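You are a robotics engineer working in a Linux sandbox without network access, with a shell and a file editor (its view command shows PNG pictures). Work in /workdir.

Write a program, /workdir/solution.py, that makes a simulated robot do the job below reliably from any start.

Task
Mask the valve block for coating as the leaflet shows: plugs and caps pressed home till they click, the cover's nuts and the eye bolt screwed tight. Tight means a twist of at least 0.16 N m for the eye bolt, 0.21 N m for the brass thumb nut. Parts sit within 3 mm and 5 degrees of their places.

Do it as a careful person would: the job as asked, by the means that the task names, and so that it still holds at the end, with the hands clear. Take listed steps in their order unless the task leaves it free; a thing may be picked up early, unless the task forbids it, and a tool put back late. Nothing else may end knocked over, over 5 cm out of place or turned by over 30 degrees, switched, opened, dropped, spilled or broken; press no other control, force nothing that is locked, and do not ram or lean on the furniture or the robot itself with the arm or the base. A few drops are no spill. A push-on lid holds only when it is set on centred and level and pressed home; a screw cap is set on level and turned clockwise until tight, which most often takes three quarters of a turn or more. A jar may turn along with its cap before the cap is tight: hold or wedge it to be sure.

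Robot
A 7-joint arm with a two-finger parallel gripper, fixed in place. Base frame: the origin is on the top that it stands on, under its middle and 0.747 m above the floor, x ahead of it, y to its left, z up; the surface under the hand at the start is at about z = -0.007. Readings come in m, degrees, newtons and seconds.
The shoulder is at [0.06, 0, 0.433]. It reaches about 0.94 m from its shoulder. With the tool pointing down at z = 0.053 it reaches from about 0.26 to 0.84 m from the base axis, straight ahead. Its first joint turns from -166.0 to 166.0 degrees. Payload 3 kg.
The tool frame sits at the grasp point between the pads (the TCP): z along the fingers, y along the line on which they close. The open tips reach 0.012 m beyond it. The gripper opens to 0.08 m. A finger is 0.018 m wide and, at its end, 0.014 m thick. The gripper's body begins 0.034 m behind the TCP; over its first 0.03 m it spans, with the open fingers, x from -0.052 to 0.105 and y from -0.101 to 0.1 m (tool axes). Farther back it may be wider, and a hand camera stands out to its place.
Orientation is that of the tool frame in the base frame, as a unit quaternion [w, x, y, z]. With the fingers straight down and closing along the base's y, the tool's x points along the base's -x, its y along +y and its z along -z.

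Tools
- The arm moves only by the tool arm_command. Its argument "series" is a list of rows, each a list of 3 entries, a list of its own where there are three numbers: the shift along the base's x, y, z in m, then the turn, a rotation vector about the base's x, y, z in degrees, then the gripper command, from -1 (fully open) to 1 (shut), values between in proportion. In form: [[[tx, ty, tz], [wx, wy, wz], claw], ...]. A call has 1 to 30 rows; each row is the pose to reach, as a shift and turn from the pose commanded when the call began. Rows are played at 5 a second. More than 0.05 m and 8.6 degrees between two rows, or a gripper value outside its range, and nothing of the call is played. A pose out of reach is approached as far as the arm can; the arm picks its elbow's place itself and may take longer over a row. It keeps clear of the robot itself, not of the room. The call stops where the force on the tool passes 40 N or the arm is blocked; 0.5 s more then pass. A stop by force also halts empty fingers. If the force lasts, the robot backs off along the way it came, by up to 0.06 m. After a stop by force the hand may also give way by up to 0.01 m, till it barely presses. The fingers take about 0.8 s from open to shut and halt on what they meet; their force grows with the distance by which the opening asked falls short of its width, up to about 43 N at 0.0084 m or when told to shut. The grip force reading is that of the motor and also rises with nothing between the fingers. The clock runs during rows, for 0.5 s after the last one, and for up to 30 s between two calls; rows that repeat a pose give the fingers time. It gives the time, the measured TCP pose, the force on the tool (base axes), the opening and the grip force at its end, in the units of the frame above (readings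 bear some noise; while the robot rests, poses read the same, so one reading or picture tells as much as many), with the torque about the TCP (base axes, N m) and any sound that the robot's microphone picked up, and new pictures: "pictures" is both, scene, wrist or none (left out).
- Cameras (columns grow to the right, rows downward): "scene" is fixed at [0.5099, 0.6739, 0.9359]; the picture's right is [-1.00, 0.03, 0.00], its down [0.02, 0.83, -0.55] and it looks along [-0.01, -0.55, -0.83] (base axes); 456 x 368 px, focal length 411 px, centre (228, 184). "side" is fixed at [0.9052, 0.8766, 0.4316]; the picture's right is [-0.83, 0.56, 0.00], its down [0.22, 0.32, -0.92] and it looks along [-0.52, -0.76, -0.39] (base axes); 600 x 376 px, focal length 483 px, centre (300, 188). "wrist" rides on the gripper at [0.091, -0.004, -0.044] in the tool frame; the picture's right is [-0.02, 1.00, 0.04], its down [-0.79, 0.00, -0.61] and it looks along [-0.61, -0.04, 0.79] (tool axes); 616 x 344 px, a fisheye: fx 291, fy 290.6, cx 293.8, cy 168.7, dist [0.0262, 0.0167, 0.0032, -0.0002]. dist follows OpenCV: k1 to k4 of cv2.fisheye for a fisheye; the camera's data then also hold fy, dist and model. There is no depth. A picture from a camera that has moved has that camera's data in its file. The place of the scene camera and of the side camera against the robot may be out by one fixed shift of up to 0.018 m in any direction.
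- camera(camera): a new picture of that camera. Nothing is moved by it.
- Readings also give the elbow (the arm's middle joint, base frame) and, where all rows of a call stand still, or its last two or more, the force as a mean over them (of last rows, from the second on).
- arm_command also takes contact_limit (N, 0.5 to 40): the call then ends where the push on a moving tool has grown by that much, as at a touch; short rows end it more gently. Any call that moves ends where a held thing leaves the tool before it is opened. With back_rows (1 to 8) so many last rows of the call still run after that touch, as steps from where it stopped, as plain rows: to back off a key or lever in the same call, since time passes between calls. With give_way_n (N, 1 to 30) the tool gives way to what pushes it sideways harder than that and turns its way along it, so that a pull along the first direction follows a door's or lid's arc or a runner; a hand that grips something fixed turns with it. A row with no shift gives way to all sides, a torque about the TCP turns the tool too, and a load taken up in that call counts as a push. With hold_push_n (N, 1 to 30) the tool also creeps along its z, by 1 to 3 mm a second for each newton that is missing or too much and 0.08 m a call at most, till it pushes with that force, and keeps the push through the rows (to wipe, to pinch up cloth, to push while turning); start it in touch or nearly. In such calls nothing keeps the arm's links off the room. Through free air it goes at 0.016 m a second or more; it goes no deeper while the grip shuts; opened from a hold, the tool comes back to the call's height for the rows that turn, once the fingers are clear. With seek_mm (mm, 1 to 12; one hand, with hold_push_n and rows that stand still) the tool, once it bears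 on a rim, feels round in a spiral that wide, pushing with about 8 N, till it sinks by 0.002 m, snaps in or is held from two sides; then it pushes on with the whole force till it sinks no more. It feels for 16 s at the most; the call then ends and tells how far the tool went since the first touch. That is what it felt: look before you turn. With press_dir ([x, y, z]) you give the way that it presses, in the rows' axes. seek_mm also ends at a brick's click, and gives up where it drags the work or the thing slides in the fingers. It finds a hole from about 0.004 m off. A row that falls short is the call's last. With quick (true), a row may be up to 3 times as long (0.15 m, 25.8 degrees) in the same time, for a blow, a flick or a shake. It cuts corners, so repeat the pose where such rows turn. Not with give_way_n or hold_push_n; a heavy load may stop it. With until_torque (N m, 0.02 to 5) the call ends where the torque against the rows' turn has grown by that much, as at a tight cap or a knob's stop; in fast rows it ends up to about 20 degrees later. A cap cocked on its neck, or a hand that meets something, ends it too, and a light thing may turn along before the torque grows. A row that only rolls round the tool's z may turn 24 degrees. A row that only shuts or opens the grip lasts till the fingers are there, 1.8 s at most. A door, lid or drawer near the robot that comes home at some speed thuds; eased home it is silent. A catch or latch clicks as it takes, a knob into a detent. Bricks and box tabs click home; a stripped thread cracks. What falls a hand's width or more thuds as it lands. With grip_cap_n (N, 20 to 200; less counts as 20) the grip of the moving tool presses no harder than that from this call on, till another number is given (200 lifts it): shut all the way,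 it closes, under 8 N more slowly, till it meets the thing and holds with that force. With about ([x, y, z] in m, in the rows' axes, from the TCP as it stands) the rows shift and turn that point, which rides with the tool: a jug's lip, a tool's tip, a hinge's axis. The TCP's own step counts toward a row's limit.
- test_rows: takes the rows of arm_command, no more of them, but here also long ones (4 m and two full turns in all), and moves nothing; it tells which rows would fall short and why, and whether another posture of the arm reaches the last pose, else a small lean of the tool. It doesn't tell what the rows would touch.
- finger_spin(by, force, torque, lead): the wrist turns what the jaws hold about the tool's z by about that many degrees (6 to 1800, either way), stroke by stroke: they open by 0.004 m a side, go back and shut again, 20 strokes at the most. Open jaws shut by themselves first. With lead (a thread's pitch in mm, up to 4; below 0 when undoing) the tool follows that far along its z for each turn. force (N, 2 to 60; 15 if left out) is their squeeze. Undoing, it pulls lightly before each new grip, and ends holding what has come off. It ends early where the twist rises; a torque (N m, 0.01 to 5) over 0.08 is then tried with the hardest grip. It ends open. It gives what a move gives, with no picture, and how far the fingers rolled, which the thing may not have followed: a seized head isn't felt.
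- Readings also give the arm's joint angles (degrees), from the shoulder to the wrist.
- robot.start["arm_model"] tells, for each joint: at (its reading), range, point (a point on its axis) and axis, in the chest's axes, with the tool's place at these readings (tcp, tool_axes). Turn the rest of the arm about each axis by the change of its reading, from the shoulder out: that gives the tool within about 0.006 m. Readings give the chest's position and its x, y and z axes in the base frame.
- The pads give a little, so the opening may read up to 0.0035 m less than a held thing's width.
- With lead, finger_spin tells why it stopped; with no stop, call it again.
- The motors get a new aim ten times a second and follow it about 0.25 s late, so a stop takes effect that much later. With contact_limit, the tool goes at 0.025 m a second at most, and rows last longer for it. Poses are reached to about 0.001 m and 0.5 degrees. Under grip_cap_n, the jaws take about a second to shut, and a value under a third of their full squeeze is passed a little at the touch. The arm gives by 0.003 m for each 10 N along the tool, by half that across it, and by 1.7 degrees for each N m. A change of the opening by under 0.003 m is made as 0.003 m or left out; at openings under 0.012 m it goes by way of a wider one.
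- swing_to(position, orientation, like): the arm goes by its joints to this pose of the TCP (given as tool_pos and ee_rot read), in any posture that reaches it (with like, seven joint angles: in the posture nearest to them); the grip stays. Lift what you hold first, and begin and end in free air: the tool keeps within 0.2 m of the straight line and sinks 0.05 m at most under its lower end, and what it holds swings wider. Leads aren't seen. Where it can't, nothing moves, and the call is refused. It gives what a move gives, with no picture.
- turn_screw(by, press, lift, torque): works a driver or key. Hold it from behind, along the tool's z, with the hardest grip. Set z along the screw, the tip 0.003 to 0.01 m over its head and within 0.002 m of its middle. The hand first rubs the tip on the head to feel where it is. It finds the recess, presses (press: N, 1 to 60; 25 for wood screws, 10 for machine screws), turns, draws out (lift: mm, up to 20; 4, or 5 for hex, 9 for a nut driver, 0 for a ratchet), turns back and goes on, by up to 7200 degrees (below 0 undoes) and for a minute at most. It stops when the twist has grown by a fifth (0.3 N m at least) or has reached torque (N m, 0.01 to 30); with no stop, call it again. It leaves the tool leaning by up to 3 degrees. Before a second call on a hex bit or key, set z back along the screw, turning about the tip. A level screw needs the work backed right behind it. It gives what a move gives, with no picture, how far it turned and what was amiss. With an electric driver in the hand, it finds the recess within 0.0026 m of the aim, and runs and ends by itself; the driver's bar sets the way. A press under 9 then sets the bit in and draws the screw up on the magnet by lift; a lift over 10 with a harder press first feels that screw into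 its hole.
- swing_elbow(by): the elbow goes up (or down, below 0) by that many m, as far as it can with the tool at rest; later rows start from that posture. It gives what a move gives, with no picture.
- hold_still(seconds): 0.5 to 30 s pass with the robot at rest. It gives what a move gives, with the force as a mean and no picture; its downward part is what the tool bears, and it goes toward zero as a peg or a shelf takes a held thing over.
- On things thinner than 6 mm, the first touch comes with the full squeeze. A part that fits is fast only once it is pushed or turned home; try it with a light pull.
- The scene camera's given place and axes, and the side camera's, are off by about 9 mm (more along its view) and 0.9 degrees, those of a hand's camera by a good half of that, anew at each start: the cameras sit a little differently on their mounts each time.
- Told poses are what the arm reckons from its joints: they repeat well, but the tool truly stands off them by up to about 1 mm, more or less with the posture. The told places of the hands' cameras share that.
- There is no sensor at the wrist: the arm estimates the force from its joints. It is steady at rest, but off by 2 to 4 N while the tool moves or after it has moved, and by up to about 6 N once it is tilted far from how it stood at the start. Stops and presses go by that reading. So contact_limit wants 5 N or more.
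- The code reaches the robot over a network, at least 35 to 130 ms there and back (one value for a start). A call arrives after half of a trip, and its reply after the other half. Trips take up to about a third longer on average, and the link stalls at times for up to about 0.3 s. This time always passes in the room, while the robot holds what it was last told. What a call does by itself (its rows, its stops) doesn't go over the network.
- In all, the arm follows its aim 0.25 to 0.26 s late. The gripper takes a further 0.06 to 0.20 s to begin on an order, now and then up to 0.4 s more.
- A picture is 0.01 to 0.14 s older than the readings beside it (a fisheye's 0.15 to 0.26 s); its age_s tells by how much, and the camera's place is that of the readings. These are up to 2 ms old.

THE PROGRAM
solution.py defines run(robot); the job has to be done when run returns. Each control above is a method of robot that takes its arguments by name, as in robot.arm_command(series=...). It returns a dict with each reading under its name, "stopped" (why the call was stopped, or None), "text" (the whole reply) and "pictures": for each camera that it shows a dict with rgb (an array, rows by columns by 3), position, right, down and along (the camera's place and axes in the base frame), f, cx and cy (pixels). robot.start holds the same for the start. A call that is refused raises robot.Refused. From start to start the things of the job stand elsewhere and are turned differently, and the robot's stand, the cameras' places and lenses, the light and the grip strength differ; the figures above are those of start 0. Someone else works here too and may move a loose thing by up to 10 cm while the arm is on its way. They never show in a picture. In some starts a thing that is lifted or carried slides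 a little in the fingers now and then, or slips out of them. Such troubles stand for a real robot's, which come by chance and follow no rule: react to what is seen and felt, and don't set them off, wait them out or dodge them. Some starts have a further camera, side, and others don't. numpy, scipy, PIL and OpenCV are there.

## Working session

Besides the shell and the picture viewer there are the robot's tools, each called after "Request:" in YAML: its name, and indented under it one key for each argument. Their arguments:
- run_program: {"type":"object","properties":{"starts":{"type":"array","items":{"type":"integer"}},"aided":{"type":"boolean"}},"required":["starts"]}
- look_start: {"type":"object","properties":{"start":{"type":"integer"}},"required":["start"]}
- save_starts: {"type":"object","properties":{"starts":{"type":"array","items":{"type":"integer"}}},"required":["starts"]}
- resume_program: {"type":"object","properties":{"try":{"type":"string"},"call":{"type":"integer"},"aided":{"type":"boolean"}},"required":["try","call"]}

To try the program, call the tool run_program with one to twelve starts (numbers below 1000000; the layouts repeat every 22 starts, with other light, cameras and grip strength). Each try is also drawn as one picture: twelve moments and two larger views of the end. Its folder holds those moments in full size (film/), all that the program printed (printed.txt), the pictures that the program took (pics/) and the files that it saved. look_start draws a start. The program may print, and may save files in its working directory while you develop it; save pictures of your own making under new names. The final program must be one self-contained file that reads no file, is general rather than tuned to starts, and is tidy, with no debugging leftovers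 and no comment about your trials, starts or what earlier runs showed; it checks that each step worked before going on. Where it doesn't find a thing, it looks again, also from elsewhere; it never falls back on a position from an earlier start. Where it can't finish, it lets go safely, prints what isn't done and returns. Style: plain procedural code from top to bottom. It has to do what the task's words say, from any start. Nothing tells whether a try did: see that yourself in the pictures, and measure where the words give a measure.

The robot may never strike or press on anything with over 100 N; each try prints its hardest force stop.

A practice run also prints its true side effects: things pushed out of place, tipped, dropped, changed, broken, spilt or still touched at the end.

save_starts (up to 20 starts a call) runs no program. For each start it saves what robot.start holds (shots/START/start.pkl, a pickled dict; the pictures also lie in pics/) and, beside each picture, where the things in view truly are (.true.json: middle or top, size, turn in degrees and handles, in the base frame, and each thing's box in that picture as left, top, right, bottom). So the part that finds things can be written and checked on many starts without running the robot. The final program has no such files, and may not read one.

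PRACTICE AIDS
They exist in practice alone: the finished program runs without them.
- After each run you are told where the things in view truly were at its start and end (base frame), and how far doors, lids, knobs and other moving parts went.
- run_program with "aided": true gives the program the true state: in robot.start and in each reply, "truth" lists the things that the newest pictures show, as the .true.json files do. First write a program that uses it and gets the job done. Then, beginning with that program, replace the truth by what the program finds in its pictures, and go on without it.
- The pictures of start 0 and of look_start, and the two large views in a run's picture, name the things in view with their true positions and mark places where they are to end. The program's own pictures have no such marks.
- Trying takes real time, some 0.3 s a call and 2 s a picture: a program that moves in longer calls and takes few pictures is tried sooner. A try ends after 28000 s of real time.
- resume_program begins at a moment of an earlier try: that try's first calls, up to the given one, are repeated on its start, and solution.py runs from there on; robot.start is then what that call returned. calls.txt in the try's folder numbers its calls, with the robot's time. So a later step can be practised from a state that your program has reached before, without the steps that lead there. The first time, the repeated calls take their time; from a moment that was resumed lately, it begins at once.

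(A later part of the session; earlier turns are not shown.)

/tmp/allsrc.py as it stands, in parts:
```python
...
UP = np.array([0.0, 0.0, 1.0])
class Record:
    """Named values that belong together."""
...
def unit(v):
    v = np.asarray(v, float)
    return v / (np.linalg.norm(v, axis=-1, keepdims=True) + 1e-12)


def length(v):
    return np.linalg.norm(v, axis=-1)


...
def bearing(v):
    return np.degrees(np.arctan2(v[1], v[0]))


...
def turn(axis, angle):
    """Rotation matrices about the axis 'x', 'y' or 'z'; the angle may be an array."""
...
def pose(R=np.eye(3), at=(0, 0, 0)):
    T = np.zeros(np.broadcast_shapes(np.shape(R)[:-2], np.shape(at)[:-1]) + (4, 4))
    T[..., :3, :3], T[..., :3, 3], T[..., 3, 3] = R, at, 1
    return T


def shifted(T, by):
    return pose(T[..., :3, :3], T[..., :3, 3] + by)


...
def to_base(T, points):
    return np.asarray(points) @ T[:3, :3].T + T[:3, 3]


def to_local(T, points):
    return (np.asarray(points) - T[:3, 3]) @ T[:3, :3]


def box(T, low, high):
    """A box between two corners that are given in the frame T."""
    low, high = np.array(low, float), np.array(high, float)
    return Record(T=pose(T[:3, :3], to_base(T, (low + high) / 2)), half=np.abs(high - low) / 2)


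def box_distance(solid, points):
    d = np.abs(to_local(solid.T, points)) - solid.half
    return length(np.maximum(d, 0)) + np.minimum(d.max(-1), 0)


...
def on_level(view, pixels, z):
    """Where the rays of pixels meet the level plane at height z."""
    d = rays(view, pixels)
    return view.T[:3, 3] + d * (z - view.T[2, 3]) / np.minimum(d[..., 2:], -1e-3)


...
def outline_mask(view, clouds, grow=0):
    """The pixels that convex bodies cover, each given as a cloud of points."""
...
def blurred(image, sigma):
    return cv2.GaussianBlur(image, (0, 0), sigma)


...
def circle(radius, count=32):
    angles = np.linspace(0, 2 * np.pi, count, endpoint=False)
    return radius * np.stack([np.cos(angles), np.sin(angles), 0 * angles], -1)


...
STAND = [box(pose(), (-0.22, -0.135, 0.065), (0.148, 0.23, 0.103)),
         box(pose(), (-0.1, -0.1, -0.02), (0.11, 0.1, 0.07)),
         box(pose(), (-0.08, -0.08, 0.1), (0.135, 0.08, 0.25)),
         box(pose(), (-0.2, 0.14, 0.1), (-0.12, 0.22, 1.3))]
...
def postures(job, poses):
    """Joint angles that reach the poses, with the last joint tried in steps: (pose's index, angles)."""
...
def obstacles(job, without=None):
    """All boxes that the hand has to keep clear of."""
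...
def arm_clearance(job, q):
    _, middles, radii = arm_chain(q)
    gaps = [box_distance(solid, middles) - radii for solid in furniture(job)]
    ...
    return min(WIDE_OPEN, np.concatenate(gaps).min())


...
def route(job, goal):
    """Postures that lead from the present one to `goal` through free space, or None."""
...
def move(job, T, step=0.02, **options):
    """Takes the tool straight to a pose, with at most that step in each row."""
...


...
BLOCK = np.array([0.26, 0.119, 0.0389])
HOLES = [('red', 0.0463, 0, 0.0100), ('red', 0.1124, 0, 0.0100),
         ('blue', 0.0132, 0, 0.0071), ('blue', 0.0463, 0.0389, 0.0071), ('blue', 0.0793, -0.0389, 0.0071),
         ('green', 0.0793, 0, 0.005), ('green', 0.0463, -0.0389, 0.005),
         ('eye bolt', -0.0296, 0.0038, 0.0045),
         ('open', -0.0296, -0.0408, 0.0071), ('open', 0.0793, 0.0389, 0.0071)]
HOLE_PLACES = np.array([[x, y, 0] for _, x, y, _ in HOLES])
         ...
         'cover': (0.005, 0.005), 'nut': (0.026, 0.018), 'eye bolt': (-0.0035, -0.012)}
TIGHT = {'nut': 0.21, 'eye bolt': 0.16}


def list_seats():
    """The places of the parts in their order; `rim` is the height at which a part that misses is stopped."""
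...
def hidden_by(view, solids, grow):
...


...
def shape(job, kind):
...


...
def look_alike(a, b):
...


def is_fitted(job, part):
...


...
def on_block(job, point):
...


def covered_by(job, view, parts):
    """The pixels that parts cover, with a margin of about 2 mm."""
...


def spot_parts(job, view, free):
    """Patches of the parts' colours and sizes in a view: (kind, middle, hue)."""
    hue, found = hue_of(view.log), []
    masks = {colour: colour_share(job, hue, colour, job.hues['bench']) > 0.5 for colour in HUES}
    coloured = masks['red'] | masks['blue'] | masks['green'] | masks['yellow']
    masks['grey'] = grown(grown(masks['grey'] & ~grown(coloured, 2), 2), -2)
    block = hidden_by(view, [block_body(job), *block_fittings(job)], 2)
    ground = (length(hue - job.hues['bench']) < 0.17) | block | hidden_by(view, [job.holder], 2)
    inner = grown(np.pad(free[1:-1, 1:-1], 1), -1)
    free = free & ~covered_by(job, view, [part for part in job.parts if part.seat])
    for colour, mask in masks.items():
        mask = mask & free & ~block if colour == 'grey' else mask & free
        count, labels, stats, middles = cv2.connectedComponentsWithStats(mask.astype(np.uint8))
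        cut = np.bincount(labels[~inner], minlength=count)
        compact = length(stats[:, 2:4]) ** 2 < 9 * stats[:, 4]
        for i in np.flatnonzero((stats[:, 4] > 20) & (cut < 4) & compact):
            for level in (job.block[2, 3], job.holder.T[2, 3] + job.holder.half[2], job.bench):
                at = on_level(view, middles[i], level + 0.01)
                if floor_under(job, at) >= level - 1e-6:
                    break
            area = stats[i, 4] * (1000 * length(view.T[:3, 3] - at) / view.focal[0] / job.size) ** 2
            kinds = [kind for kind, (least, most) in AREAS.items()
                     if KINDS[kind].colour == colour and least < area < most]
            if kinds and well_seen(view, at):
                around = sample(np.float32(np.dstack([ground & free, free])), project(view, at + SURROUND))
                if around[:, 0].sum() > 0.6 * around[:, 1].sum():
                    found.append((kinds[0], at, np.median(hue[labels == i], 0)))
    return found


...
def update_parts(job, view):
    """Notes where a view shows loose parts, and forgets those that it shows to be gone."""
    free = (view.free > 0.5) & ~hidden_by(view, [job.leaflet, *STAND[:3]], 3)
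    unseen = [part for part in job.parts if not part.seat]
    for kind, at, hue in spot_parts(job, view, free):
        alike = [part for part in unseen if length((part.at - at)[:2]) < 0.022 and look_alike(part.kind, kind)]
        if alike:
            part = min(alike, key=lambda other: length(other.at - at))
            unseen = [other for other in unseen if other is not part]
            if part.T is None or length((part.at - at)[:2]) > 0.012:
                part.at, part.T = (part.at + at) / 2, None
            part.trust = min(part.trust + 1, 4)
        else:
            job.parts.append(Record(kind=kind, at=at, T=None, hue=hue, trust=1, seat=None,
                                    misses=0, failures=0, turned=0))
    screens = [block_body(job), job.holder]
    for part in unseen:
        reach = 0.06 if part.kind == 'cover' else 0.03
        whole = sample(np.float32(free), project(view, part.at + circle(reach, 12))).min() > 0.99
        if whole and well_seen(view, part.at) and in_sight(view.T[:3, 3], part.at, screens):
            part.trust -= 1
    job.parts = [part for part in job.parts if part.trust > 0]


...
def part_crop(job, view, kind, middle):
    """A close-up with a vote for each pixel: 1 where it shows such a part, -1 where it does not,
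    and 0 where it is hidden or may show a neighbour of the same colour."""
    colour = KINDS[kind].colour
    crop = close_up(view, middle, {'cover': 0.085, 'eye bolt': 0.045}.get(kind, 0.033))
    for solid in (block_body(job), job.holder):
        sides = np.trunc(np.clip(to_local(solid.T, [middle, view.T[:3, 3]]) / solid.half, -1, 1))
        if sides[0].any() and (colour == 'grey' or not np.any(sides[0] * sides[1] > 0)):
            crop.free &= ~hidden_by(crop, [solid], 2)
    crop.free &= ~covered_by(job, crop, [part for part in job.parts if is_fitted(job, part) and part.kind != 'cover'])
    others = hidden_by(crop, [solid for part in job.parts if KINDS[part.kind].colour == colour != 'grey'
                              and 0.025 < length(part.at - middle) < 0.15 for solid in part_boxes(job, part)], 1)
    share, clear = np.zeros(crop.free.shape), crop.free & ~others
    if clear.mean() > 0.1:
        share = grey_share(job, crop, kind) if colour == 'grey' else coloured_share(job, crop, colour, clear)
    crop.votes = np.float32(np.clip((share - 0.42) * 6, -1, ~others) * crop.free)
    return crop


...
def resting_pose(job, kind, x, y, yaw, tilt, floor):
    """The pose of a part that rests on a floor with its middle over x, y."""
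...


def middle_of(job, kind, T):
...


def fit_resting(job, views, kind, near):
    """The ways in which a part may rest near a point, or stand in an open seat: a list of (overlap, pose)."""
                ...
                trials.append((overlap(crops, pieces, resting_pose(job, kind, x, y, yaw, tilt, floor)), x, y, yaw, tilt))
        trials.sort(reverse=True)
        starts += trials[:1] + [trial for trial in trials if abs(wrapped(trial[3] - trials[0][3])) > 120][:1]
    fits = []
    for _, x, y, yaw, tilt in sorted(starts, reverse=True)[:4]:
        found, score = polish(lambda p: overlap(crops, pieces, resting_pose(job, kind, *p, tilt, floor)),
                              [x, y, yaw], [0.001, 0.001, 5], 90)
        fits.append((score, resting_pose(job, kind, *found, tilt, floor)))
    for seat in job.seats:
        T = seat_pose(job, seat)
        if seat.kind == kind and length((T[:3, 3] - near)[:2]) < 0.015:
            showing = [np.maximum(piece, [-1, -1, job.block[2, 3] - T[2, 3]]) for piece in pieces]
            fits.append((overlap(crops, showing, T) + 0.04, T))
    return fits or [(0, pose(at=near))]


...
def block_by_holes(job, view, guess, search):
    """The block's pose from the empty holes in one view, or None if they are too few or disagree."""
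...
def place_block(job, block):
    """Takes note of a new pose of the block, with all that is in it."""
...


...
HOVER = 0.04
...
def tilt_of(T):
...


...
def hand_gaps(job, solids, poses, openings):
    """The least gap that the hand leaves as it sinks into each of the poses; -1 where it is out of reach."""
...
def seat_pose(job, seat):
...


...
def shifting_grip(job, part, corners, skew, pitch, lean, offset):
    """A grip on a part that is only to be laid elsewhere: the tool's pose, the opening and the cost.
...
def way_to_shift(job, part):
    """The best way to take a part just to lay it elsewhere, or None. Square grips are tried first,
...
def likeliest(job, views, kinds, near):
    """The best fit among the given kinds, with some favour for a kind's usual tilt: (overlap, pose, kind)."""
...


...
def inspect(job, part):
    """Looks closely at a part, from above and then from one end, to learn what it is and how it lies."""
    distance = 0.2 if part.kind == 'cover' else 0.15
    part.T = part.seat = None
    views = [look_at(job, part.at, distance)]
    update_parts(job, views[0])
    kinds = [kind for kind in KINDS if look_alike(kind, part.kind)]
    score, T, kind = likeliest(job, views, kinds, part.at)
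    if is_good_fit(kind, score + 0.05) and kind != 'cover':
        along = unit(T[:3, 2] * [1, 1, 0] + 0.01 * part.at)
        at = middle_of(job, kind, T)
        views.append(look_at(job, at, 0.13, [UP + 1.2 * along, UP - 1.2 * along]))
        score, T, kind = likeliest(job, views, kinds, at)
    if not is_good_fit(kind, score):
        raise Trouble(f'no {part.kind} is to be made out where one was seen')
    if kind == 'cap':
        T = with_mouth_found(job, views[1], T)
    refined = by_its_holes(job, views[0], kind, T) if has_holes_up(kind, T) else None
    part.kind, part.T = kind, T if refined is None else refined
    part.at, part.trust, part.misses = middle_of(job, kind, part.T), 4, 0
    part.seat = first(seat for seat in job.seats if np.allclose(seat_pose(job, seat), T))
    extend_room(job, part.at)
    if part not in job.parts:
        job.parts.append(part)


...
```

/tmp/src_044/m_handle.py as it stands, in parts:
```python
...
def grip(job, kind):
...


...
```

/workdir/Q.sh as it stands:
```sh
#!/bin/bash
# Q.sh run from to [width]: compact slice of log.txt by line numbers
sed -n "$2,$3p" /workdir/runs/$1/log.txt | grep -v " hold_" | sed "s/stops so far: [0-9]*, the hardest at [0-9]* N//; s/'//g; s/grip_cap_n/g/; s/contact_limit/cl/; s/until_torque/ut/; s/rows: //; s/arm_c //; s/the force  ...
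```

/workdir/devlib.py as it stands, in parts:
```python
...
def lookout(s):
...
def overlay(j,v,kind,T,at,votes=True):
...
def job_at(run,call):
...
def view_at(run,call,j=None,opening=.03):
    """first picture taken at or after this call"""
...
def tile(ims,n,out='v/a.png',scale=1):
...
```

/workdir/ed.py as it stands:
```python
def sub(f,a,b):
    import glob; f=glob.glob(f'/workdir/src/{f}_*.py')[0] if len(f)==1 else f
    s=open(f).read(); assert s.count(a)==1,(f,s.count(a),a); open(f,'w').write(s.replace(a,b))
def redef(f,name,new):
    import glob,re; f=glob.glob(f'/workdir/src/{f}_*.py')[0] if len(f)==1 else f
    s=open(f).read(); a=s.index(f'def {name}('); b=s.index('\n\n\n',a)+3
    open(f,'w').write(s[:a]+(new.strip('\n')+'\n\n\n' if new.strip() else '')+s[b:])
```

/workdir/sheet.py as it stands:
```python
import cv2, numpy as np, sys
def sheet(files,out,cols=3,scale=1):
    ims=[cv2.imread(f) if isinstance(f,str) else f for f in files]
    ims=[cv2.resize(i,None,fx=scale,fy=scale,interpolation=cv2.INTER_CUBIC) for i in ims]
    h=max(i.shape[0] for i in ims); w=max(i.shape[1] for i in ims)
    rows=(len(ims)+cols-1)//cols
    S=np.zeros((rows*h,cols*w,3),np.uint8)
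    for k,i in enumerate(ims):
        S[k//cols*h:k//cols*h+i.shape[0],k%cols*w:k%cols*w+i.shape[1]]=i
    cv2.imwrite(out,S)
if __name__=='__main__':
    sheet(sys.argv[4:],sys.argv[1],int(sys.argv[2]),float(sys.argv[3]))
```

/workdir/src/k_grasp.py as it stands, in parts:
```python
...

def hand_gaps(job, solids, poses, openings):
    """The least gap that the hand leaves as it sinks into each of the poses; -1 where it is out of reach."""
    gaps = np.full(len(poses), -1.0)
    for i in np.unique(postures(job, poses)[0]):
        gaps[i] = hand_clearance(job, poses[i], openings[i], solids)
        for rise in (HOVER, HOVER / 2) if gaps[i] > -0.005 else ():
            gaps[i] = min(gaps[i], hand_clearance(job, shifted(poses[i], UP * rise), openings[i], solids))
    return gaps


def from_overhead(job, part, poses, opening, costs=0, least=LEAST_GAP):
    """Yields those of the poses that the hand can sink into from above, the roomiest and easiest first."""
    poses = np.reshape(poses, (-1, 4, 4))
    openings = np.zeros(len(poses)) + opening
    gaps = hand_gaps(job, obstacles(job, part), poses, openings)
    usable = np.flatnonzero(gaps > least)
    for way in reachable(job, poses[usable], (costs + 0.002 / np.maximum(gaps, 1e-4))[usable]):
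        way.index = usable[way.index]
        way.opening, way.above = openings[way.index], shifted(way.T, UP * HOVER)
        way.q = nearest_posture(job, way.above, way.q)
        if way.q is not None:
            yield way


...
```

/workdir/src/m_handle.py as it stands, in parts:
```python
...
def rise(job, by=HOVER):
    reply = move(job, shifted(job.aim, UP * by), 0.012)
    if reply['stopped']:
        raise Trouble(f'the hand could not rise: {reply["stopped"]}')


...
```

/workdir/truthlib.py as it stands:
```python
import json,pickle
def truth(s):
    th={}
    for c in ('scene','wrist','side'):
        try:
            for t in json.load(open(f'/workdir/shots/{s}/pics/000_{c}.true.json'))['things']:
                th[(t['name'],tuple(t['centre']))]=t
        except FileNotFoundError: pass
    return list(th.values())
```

View /workdir/v/a.png

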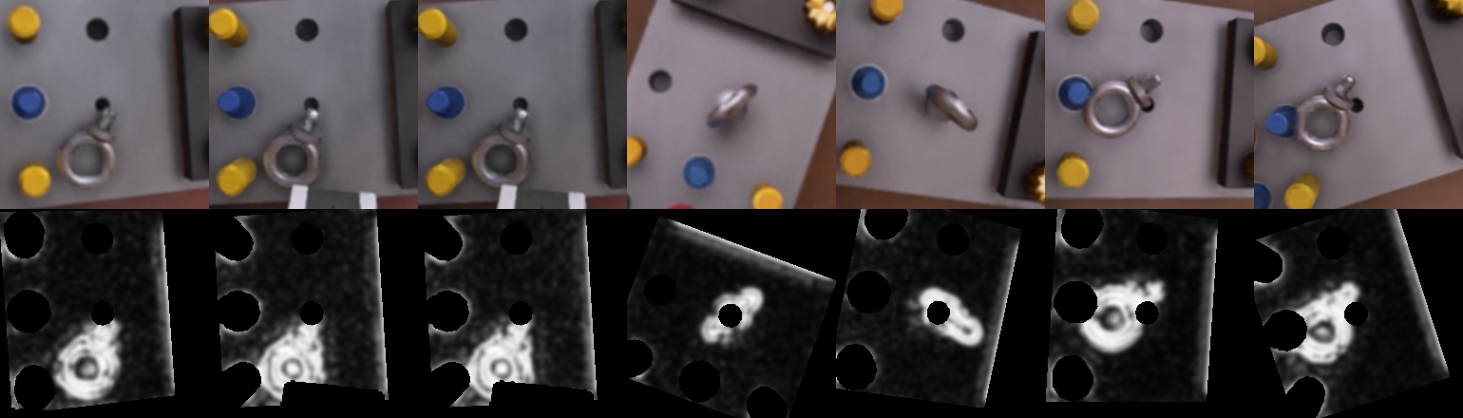

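```bash
cd /workdir && for s in 163 165 170 159; do echo == $s; for n in $(grep -n "TROUBLE.*left the tool" runs/050_start$s/log.txt | cut -d: -f1); do head -$n runs/050_start$s/log.txt | grep "=====" | tail -1 | tr '\n' ' '; echo L$n; g=$(head -$n runs/050_start$s/log.txt | grep -n "grip_cap" | tail -1 | cut -d: -f1); bash Q.sh 050_start$s $g $((n-1)) 150 | sed 's/F \[.*\] M [-.0-9]* //; s/{q: \[.*\] dq/dq/; s/the held thing.*/LOST/'; done; done
```

```text
== 163
   # ===== red 80 117.0 03:19 L66
93 137.3 {g: 20 (2 [0 0 0] .0 1.0)} [.253 .0584 .0101] o .0103 18.9
94 138.6 {(4 [.0 .0 40.0] .0 1.0)} [.2527 .0577 .0494] o .0103 18.6
95 140.1 swing dq: 0 err: .3} [.3116 .0703 .0796] o .0103 19.1
96 142.3 swing dq: 101 err: 118.8} [.3801 .0174 .0652] o .0 15.5 stopped: LOST
   # ===== red 80 117.0 03:19 L90
122 176.8 {g: 20 (2 [0 0 0] .0 1.0)} [.4822 -.1291 .0091] o .01 19.9
123 178.3 {(4 [.0 .0 40.0] .0 1.0)} [.4822 -.1291 .0496] o .01 19.9
124 181.1 swing dq: 1 err: .3} [.4669 -.0732 .0468] o .01 20.3
125 182.4 swing dq: 51 err: 39.9} [.4621 -.061 .0464] o .0 12.9 stopped: LOST
   # ===== red 80 117.0 03:19 L109
145 211.0 {g: 20 (2 [0 0 0] .0 1.0)} [.4671 -.064 .0098] o .0103 18.0
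146 212.3 {(4 [.0 .0 40.0] .0 1.0)} [.4666 -.0644 .0496] o .0103 17.7
147 215.9 swing dq: 2 err: .5} [.4388 .0125 .0488] o .0103 17.9
148 217.3 swing dq: 63 err: 51.6} [.4314 .021 .049] o .0005 .1 stopped: LOST
   # ===== cap 560 855.9 03:26 L544
621 952.1 {g: 200 (2 [0 0 0] .0 .67)} [.4721 .0424 .0171] o .0135 2.7
622 952.9 {(1 [0 0 0] .0 .67)} [.4721 .0424 .0171] o .0135 2.8
623 954.2 {(4 [.0 .0 40.0] .0 .67)} [.4716 .0427 .0567] o .0135 2.0
624 955.9 swing dq: 9 err: 68.6} [.456 .1747 .1035] o .0127 .1 stopped: LOST
   # ===== cap 718 1092.5 03:29 L680
769 1172.3 {g: 20 (2 [0 0 0] .0 1.0)} [.5112 .1014 .0134] o .01 18.9
770 1173.7 {(4 [.0 .0 40.0] .0 1.0)} [.5106 .1014 .0523] o .01 18.6
# righted 7 -53
771 1177.3 swing dq: 63 err: 37.3} [.4978 .0997 .0626] o .0 10.9 stopped: LOST
   # ===== cap 718 1092.5 03:29 L742
836 1275.7 {g: 200 (2 [0 0 0] .0 .67)} [.4715 .042 .0168] o .0135 2.7
837 1276.5 {(1 [0 0 0] .0 .67)} [.4715 .042 .0168] o .0135 3.3
838 1277.8 {(4 [.0 .0 40.0] .0 .67)} [.4707 .0417 .0569] o .0135 2.1
839 1279.4 swing dq: 0 err: 1.4} [.531 .0484 .0874] o .0127 .1 stopped: LOST
== 165
   # ===== blue 240 393.0 03:22 L211
253 413.1 {g: 20 (2 [0 0 0] .0 1.0)} [.8545 .0199 .0115] o .0159 20.5
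254 414.5 {(4 [.0 .0 40.0] .0 1.0)} [.8539 .0196 .0512] o .0159 20.5
255 418.1 swing dq: 1 err: .9} [.637 .0863 .146] o .0159 20.4
256 419.8 swing dq: 37 err: 257.1} [.4125 .3826 .0657] o .0015 .0 stopped: LOST
   # ===== cap 707 1136.3 03:30 L638
720 1155.9 {g: 20 (2 [0 0 0] .0 1.0)} [.8433 .1803 .0126] o .0102 19.3
721 1157.2 {(4 [.0 .0 40.0] .0 1.0)} [.8433 .1813 .0526] o .0101 18.5
# righted 8 -52
722 1161.5 swing dq: 0 err: .5} [.8433 .1808 .2334] o .0 2.0 heard: thud stopped: LOST
== 170
   # ===== blue 286 467.9 03:22 L264
301 491.5 {g: 20 (2 [0 0 0] .0 1.0)} [.5517 .5525 .0102] o .0105 18.6 
302 493.0 {(4 [.0 .0 40.0] .0 1.0)} [.5521 .5522 .05] o .0105 19.3 
303 495.6 swing dq: 1 err: .8} [.553 .5522 .1996] o .0105 18.7 
304 497.2 swing dq: 52 err: 301.1} [.599 .4326 .1496] o .0 .3 heard: thud  stopped: LOST
== 159
   # ===== nut 935 1510.6 03:35 L954
949 1533.0 {g: 200 (2 [0 0 0] .0 1.0)} [.3606 -.347 .0089] o .0256 36.0 
950 1534.4 {(4 [.0 .0 40.0] .0 1.0)} [.3601 -.3469 .0492] o .0 19.4  stopped in row 4: LOST
```

```bash
cd /workdir && cat t14.py | head -40; cat > t33.py <<'EOF'
from devlib import *
def setup(run,kind,at,yaw,tilt):
    j=job_at(run,9999)
    p=min((p for p in j.parts if not p.seat and look_alike(p.kind,kind)),key=lambda p:length(p.at[:2]-at)); p.kind=kind
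    p.T=resting_pose(j,kind,*at,yaw,tilt,j.bench); p.at=middle_of(j,kind,p.T)
    return j,p
if __name__=='__main__':
    j,p=setup('050_start156','nut',(.657,-.508),0,0)
    print(j.size,j.bench,j.holder.T[:3,3],bearing(j.holder.T[:,0]),j.holder.half,to_local(j.holder.T,p.at))
    corners=to_base(p.T,np.vstack(shape(j,p.kind)))
    trials=np.array(list(product(range(0, 360, 15), (-53, -45, -30, -15, 0, 10, 20, 30), (0, -10, 10), (0, -0.5, 0.5, -1, 1))))
    grips = [(trial, *shifting_grip(j, p, corners, *trial)) for trial in trials]
    trials, poses, openings, costs = map(np.array, zip(*(grip for grip in grips if grip[3] < np.inf)))
    g=hand_gaps(j,obstacles(j,p),poses,openings)
    for i in np.argsort(-g)[:8]:
        _,q=postures(j,poses[i][None]); print(trials[i],round(g[i],4),len(q),max(arm_clearance(j,x) for x in q).round(4))
    for r in ('046_start112',):
        k=job_at(r,9999); print(k.size,k.bench,k.holder.T[:3,3],bearing(k.holder.T[:,0]),k.holder.half)
EOF
python3 t33.py; grep -n "likeliest" runs/050_start156/log.txt | tail -2;  grep -n -B2 "likeliest" runs/050_start158/log.txt | tail -6 | cut -c1-100; python3 -c "
from devlib import *
for t in truth(2).values() if isinstance(truth(2),dict) else truth(2):
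    if 'holder' in t['name']: print(t)"
```

```text
from devlib import *
rng=np.random.default_rng(int(sys.argv[1])); mode=sys.argv[2]
import collections; res=collections.defaultdict(list)
for it in range(int(sys.argv[3])):
    run=rng.choice(['046_start112','046_start113','046_start120','044_start110','044_start118','044_start119'])
    j=ck(rng.choice(glob.glob(f'runs/{run}/ck_*'))[5:])[0]; kind=j.seats[0].kind
    if kind=='cover' and rng.random()<.7: kind=rng.choice(['nut','eye bolt'])
    j.failed_postures=[]
    if not candidates(j,kind): continue
    part=candidates(j,kind)[0]; part.kind=kind; seat=[s for s in j.seats if s.kind==kind][0]
    sol=obstacles(j,part)
    while 1:
        at=to_base(j.block,rng.uniform(-1,1,3)*[.2,.12,0]); fl=floor_under(j,at)
        if (mode=='on')!=(fl>j.bench+.03): continue
        T=resting_pose(j,kind,at[0],at[1],rng.uniform(0,360),KINDS[kind].tilts[0],fl); P=to_base(T,np.vstack(shape(j,kind)))+UP*.001
        g=min(box_distance(s,P).min() for s in sol)
        if g>0 and (mode=='on' or box_distance(block_body(j),P).min()<.006): break
    part.T,part.at=T,middle_of(j,kind,T); t=time.time()
    w=way_to_fit(j,part,seat); t1=time.time()-t; w2=w or way_to_shift(j,part)
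    res[kind].append(('F' if w else 'S' if w2 else '-'))
    if not w2: print(run,kind,(to_local(j.block,part.at)*1000).round(),round(bearing(j.block[:3,:3].T@T[:3,2])))
for k in res: print(mode,k,*res[k])
1.0036914986058258 -0.009342755544287599 [ 0.5676 -0.4256  0.0363] 132.0 [0.0823 0.0105 0.0457] [-0.1211 -0.0113 -0.0371]
[ 90.    0.  -10.    0.5] -0.0022 8 0.0018
[ 90.   0. -10.   0.] -0.0037 10 -0.0001
[ 30.  10. -10.   0.] -0.0039 8 0.0028
[300.   10.   10.   -0.5] -0.0045 2 0.0052
[105.   0. -10.   1.] -0.0051 10 0.0008
[ 90.    0.  -10.   -0.5] -0.0061 12 -0.0018
[ 30.   10.  -10.   -0.5] -0.0063 10 0.0019
[210. -15.  10.  -1.] -0.0063 11 0.0006
1.003569305314976 -0.008631066484093518 [ 0.5649 -0.4284  0.037 ] 129.0 [0.0823 0.0105 0.0457]
1005:   # likeliest 1 nut 0.89 tilt 0 [0.656, -0.508, -0.001]
1010:   # likeliest 2 nut 0.9 tilt 0 [0.656, -0.509, -0.001]
579-575 1228.4 hold_ {'seconds': 0.5} [0.1477, 0.2654, 0.0564] F [1.0, 0.3, -0.1] M 0.06 o 0.0 0.0 s
580:   # likeliest 1 cap 0.95 tilt 90 [0.155, 0.222, 0.003]
--
582-578 1231.9 swing {'q': [42, 40, 27, 131, -26, 61, -15], 'dq': 0, 'err': 0.4} [0.1712, 0.3152, 0.
583-579 1233.0 hold_ {'seconds': 0.5} [0.1713, 0.3151, 0.0747] F [0.8, -0.5, -2.9] M 0.14 o 0.0 0.0 
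584:   # likeliest 2 cap 0.94 tilt 90 [0.154, 0.222, 0.003]
```

```bash
cd /workdir && cat > e_.py <<'EOF'
from ed import *
sub('k','''def hand_gaps(''','''def lifted(T, by=HOVER):
    """A pose drawn clear of the work: straight up, or outwards where the stand's plate hangs over it."""
    plate, at = STAND[0], to_local(STAND[0].T, T[:3, 3])
    outward = (at - np.clip(at, 0.06 - plate.half, plate.half - 0.06)) * [1, 1, 0]
    under = at[2] < -plate.half[2] and box_distance(plate, to_base(plate.T, at * [1, 1, 0])) < 0.015
    return shifted(T, by * (unit(outward) + 0.4 * UP if under else UP))


def hand_gaps(''')
sub('k','shifted(poses[i], UP * rise)','lifted(poses[i], rise)')
sub('k','shifted(way.T, UP * HOVER)','lifted(way.T)')
sub('m','move(job, shifted(job.aim, UP * by), 0.012)','move(job, lifted(job.aim, by), 0.012)')
EOF
python3 e_.py; cat > t34.py <<'EOF'
from t33 import *
for at in ((.134,.173),(.12,.173),(.145,.1),(.135,0),(.1,.22),(.1,-.13),(.15,-.1)):
  out=[]
  for yaw in (0,60,120,180,240,300):
    j,p=setup('050_start158','green',at,yaw,96); j.failed_postures=[]; j.parts=[q for q in j.parts if q is p or length(q.at-p.at)>.1]
    t=time.time(); w=way_to_shift(j,p)
    if w:
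        j.opening=w.opening; j.q=j.lookout.q; r=route(j,w.q)
        out.append(f'{w.cost:.1f}/{r and len(r)}')
    else: out.append('-')
  print(at,*out)
EOF
python3 t34.py; grep -n "passed its limit" runs/050_start158/log.txt | cut -c1-200
```

```text
(0.134, 0.173) - - - - - -
(0.12, 0.173) - - - - - -
(0.145, 0.1) 4.5/2 5.8/1 4.4/2 4.3/2 5.0/2 5.2/2
(0.135, 0) - - 7.0/2 - - -
(0.1, 0.22) 6.4/2 5.9/2 6.6/2 4.0/2 6.1/2 6.7/2
(0.1, -0.13) - - - - - -
(0.15, -0.1) 7.7/2 7.2/2 4.5/1 4.0/1 4.9/1 4.1/1
156:198 317.9 arm_c {'contact_limit': 20, 'rows': (16, [0.0, 0.0, -15.0], 0.0, 1.0)} [0.345, 0.14, 0.0674] F [1.0, -0.3, -0.1] M 0.03 o 0.0 0.0 heard: snap stops so far: 1, the hardest at 48 N stopped
326:358 592.2 arm_c {'contact_limit': 20, 'rows': (16, [0.0, 0.0, -15.0], 0.0, 1.0)} [0.3214, 0.1624, 0.0674] F [0.3, 1.2, -0.2] M 0.15 o 0.0003 0.1 heard: snap stops so far: 2, the hardest at 48 N st
```

```bash
cd /workdir && cat > t34.py <<'EOF'
from t33 import *
import devlib
if sys.argv[1]=='0': devlib.lifted=lambda T,by=HOVER: shifted(T,UP*by)
for at in ((.138,.1),(.142,.1),(.146,.1),(.15,.1),(.155,.1),(.1,.22)):
  out=[]
  for yaw in (0,60,120,180,240,300):
    j,p=setup('050_start158','green',at,yaw,96); j.failed_postures=[]; j.parts=[q for q in j.parts if q is p or length(q.at-p.at)>.1]
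    t=time.time(); w=way_to_shift(j,p)
    if w:
        j.opening=w.opening; j.q=j.lookout.q; r=route(j,w.q)
        out.append(f'{w.cost:.1f}/{r and len(r)}')
    else: out.append('-')
  print(sys.argv[1],at,*out)
EOF
python3 t34.py 0 > /tmp/a0 & python3 t34.py 1; wait; cat /tmp/a0
```

```text
1 (0.138, 0.1) - 7.8/2 6.9/2 - - 7.6/2
1 (0.142, 0.1) 5.2/2 6.3/1 6.2/1 4.5/2 5.0/2 5.4/2
1 (0.146, 0.1) 4.1/2 5.7/1 4.1/2 4.4/2 4.8/2 5.2/2
1 (0.15, 0.1) 3.7/2 4.4/1 5.2/1 3.7/2 4.3/2 4.7/2
1 (0.155, 0.1) 5.0/2 4.1/1 3.7/1 5.0/2 5.7/2 5.7/2
1 (0.1, 0.22) 6.4/2 5.9/2 6.6/2 4.0/2 6.1/2 6.7/2
0 (0.138, 0.1) - - - - - -
0 (0.142, 0.1) 7.1/1 6.3/1 6.2/1 6.2/1 7.2/1 7.2/1
0 (0.146, 0.1) 5.1/1 5.7/1 5.8/1 6.4/1 5.9/1 6.5/1
0 (0.15, 0.1) 5.1/1 4.4/1 5.2/1 4.7/1 4.5/1 5.1/1
0 (0.155, 0.1) 5.0/1 4.1/1 3.7/1 5.0/1 5.7/1 5.7/1
0 (0.1, 0.22) - - - 6.0/1 - -
```

```bash
cd /workdir && cat > e_.py <<'EOF'
from ed import *
redef('k','lifted','')
sub('k','lifted(poses[i], rise)','shifted(poses[i], UP * rise)')
sub('k','lifted(way.T)','shifted(way.T, UP * HOVER)')
sub('m','move(job, lifted(job.aim, by), 0.012)','move(job, shifted(job.aim, UP * by), 0.012)')

# seats
sub('f','''TIGHT = {'nut': 0.21, 'eye bolt': 0.16}
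''','''TIGHT = {'nut': 0.21, 'eye bolt': 0.16}
# The eye bolt is first stood in a wide, open port, where the fingers can take it flat from above.
PARKING = Record(kind='eye bolt', at=HOLE_PLACES[8] - UP * 0.012, rim=0, hole=None)
''')
# texture
sub('h','''def spot_parts(''','''def bare_top(job, view):
    """The pixels that show the plain top of the block around the eye bolt's hole, or what lies on it."""
    strip = box(job.block, job.size * BLOCK * [-0.255, -0.48, 0], job.size * BLOCK * [0.1, 0.48, 0])
    holes = [to_base(job.block, job.size * (circle(radius + 0.0025) + [x, y, 0])) for _, x, y, radius in HOLES]
    fitted = covered_by(job, view, [part for part in job.parts if is_fitted(job, part)])
    return hidden_by(view, [strip], 0) & ~outline_mask(view, holes) & ~fitted & (view.free > 0.5)


def unevenness(job, view, bare):
    """About 1 where shiny metal shows on the bare top, and 0 where that is smooth."""
    mm = view.focal[0] / length(1000 * (view.T[:3, 3] - job.block[:3, 3]))

    def mean(image, reach):
        return blurred(image * np.float32(bare), reach * mm) / (blurred(np.float32(bare), reach * mm) + 1e-6)

    light = view.log.mean(-1)
    uneven = mean(np.minimum(np.abs(mean(light, 0.4) - mean(light, 1.5)) / 0.04, 1), 1.2)
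    return bare * cv2.erode(np.maximum(uneven, ~bare), np.ones((int(mm) * 2 + 3,) * 2))


def spot_eye_bolt(job, view):
    """The eye bolt on the block, where its colour does not tell, in a list like that of spot_parts."""
    rows, columns = np.nonzero(unevenness(job, view, bare_top(job, view)) > 0.6)
    far = length(view.T[:3, 3] - job.block[:3, 3])
    if len(job.seats) != 1 or far > 0.32 or len(rows) * (1000 * far / view.focal[0]) ** 2 < 60:
        return []
    return [('eye bolt', on_level(view, np.median([columns, rows], 1), job.block[2, 3] + 0.015))]


def spot_parts(''')
sub('h','(kind, middle, hue)','(kind, middle)')
sub('h','found.append((kinds[0], at, np.median(hue[labels == i], 0)))','found.append((kinds[0], at))')
sub('h','for kind, at, hue in spot_parts(job, view, free):','for kind, at in spot_parts(job, view, free) + spot_eye_bolt(job, view):')
sub('h','''Record(kind=kind, at=at, T=None, hue=hue, trust=1, seat=None,
                                    misses=0, failures=0, turned=0))''','''Record(kind=kind, at=at, T=None, trust=1, seat=None, misses=0, failures=0, turned=0))''')
sub('i','''    if clear.mean() > 0.1:
''','''    if kind == 'eye bolt' and on_block(job, middle):
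        crop.free = bare_top(job, crop)
        share = unevenness(job, crop, crop.free) - 0.15
    elif clear.mean() > 0.1:
''')
sub('i','''    for seat in job.seats:
        T = seat_pose(job, seat)
''','''    for seat, yaw in product(job.seats + [PARKING], range(0, 180, 6 if kind == 'eye bolt' else 180)):
        T = seat_pose(job, seat) @ pose(turn('z', yaw))
''')
sub('l','np.allclose(seat_pose(job, seat), T))','np.allclose(seat_pose(job, seat)[:, 3], T[:, 3]))')
EOF
python3 e_.py; grep -n "\.hue\b" src/*.py; cat > t32.py <<'EOF'
from devlib import *
ims=[]
for run,calls in (('050_start160',(992,995)),('050_start162',(1046,1049)),('044_start121',(993,1004))):
    j=job_at(run,calls[0])
    for c in calls:
        v=view_at(run,c,j,0); b=block_by_holes(j,v,j.block,.008)
        if b is not None: place_block(j,b)
        f=spot_eye_bolt(j,v); print(run,c,f)
        if not f: continue
        fits=sorted(fit_resting(j,[v],'eye bolt',f[0][1]),key=lambda x:-x[0])
        s,T,k=likeliest(j,[v],['eye bolt'],f[0][1]); print('   ',round(s,2),round(tilt_of(T)),middle_of(j,k,T),round(bearing(T[:,0])),[round(a,2) for a,t in fits if abs(tilt_of(t)-tilt_of(T))>5][:1])
        ims.append(overlay(j,v,'eye bolt',T,f[0][1]))
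tile(ims,6,scale=1.1)
for d in sorted(glob.glob('runs/0[45][07]_start*')):
    run=d[5:]
    if not glob.glob(d+'/ck_*') or run[:3]=='040': continue
    j=job_at(run,9999)
    if len(j.seats)>1: continue
    n=max(int(f.split('_')[-1][:-4]) for f in glob.glob(d+'/ck_*'))
    v=view_at(run,n,j,j.opening); b=bare_top(j,v); print(run[9:],len(spot_eye_bolt(j,v)),np.percentile(unevenness(j,v,b)[b],[50,95]).round(2),end='; ')
EOF
python3 t32.py
```

```text
050_start160 992 [('eye bolt', array([0.4994, 0.035 , 0.0508]))]
    0.0 101 [0.5012 0.0376 0.0435] -70 []
050_start160 995 [('eye bolt', array([0.5012, 0.0349, 0.0508]))]
    0.0 101 [0.5056 0.0357 0.0435] -80 []
050_start162 1046 [('eye bolt', array([0.3478, 0.2816, 0.0427]))]
    0.04 0 [0.3524 0.2758 0.0476] -15 [np.float64(0.0)]
050_start162 1049 [('eye bolt', array([0.3481, 0.2778, 0.0427]))]
    0.04 0 [0.3529 0.276  0.0476] -15 [np.float64(0.0)]
044_start121 993 [('eye bolt', array([0.4133, 0.2275, 0.0482]))]
    0.0 101 [0.4137 0.2281 0.0408] -80 []
044_start121 1004 [('eye bolt', array([0.4077, 0.2288, 0.0482]))]
    0.04 0 [0.3957 0.2342 0.0531] -10 [np.float64(0.0)]
133 0 [0.07 0.14]; 139 0 [0.04 0.12]; 144 0 [0.05 0.12]; 146 0 [0.08 0.14]; 147 0 [0.06 0.14]; 149 0 [0.06 0.12]; 150 0 [0.07 0.15]; 151 0 [0.04 0.12]; 153 0 [0.07 0.14]; 154 0 [0.03 0.1 ]; 157 0 [0.04 0.1 ]; 159 0 [0.04 0.1 ]; 160 0 [0.05 0.11]; 162 0 [0.05 0.14]; 163 0 [0.11 0.21]; 164 0 [0.04 0.09]; 170 0 [0.1  0.18]; 174 0 [0.04 0.11]; 
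```

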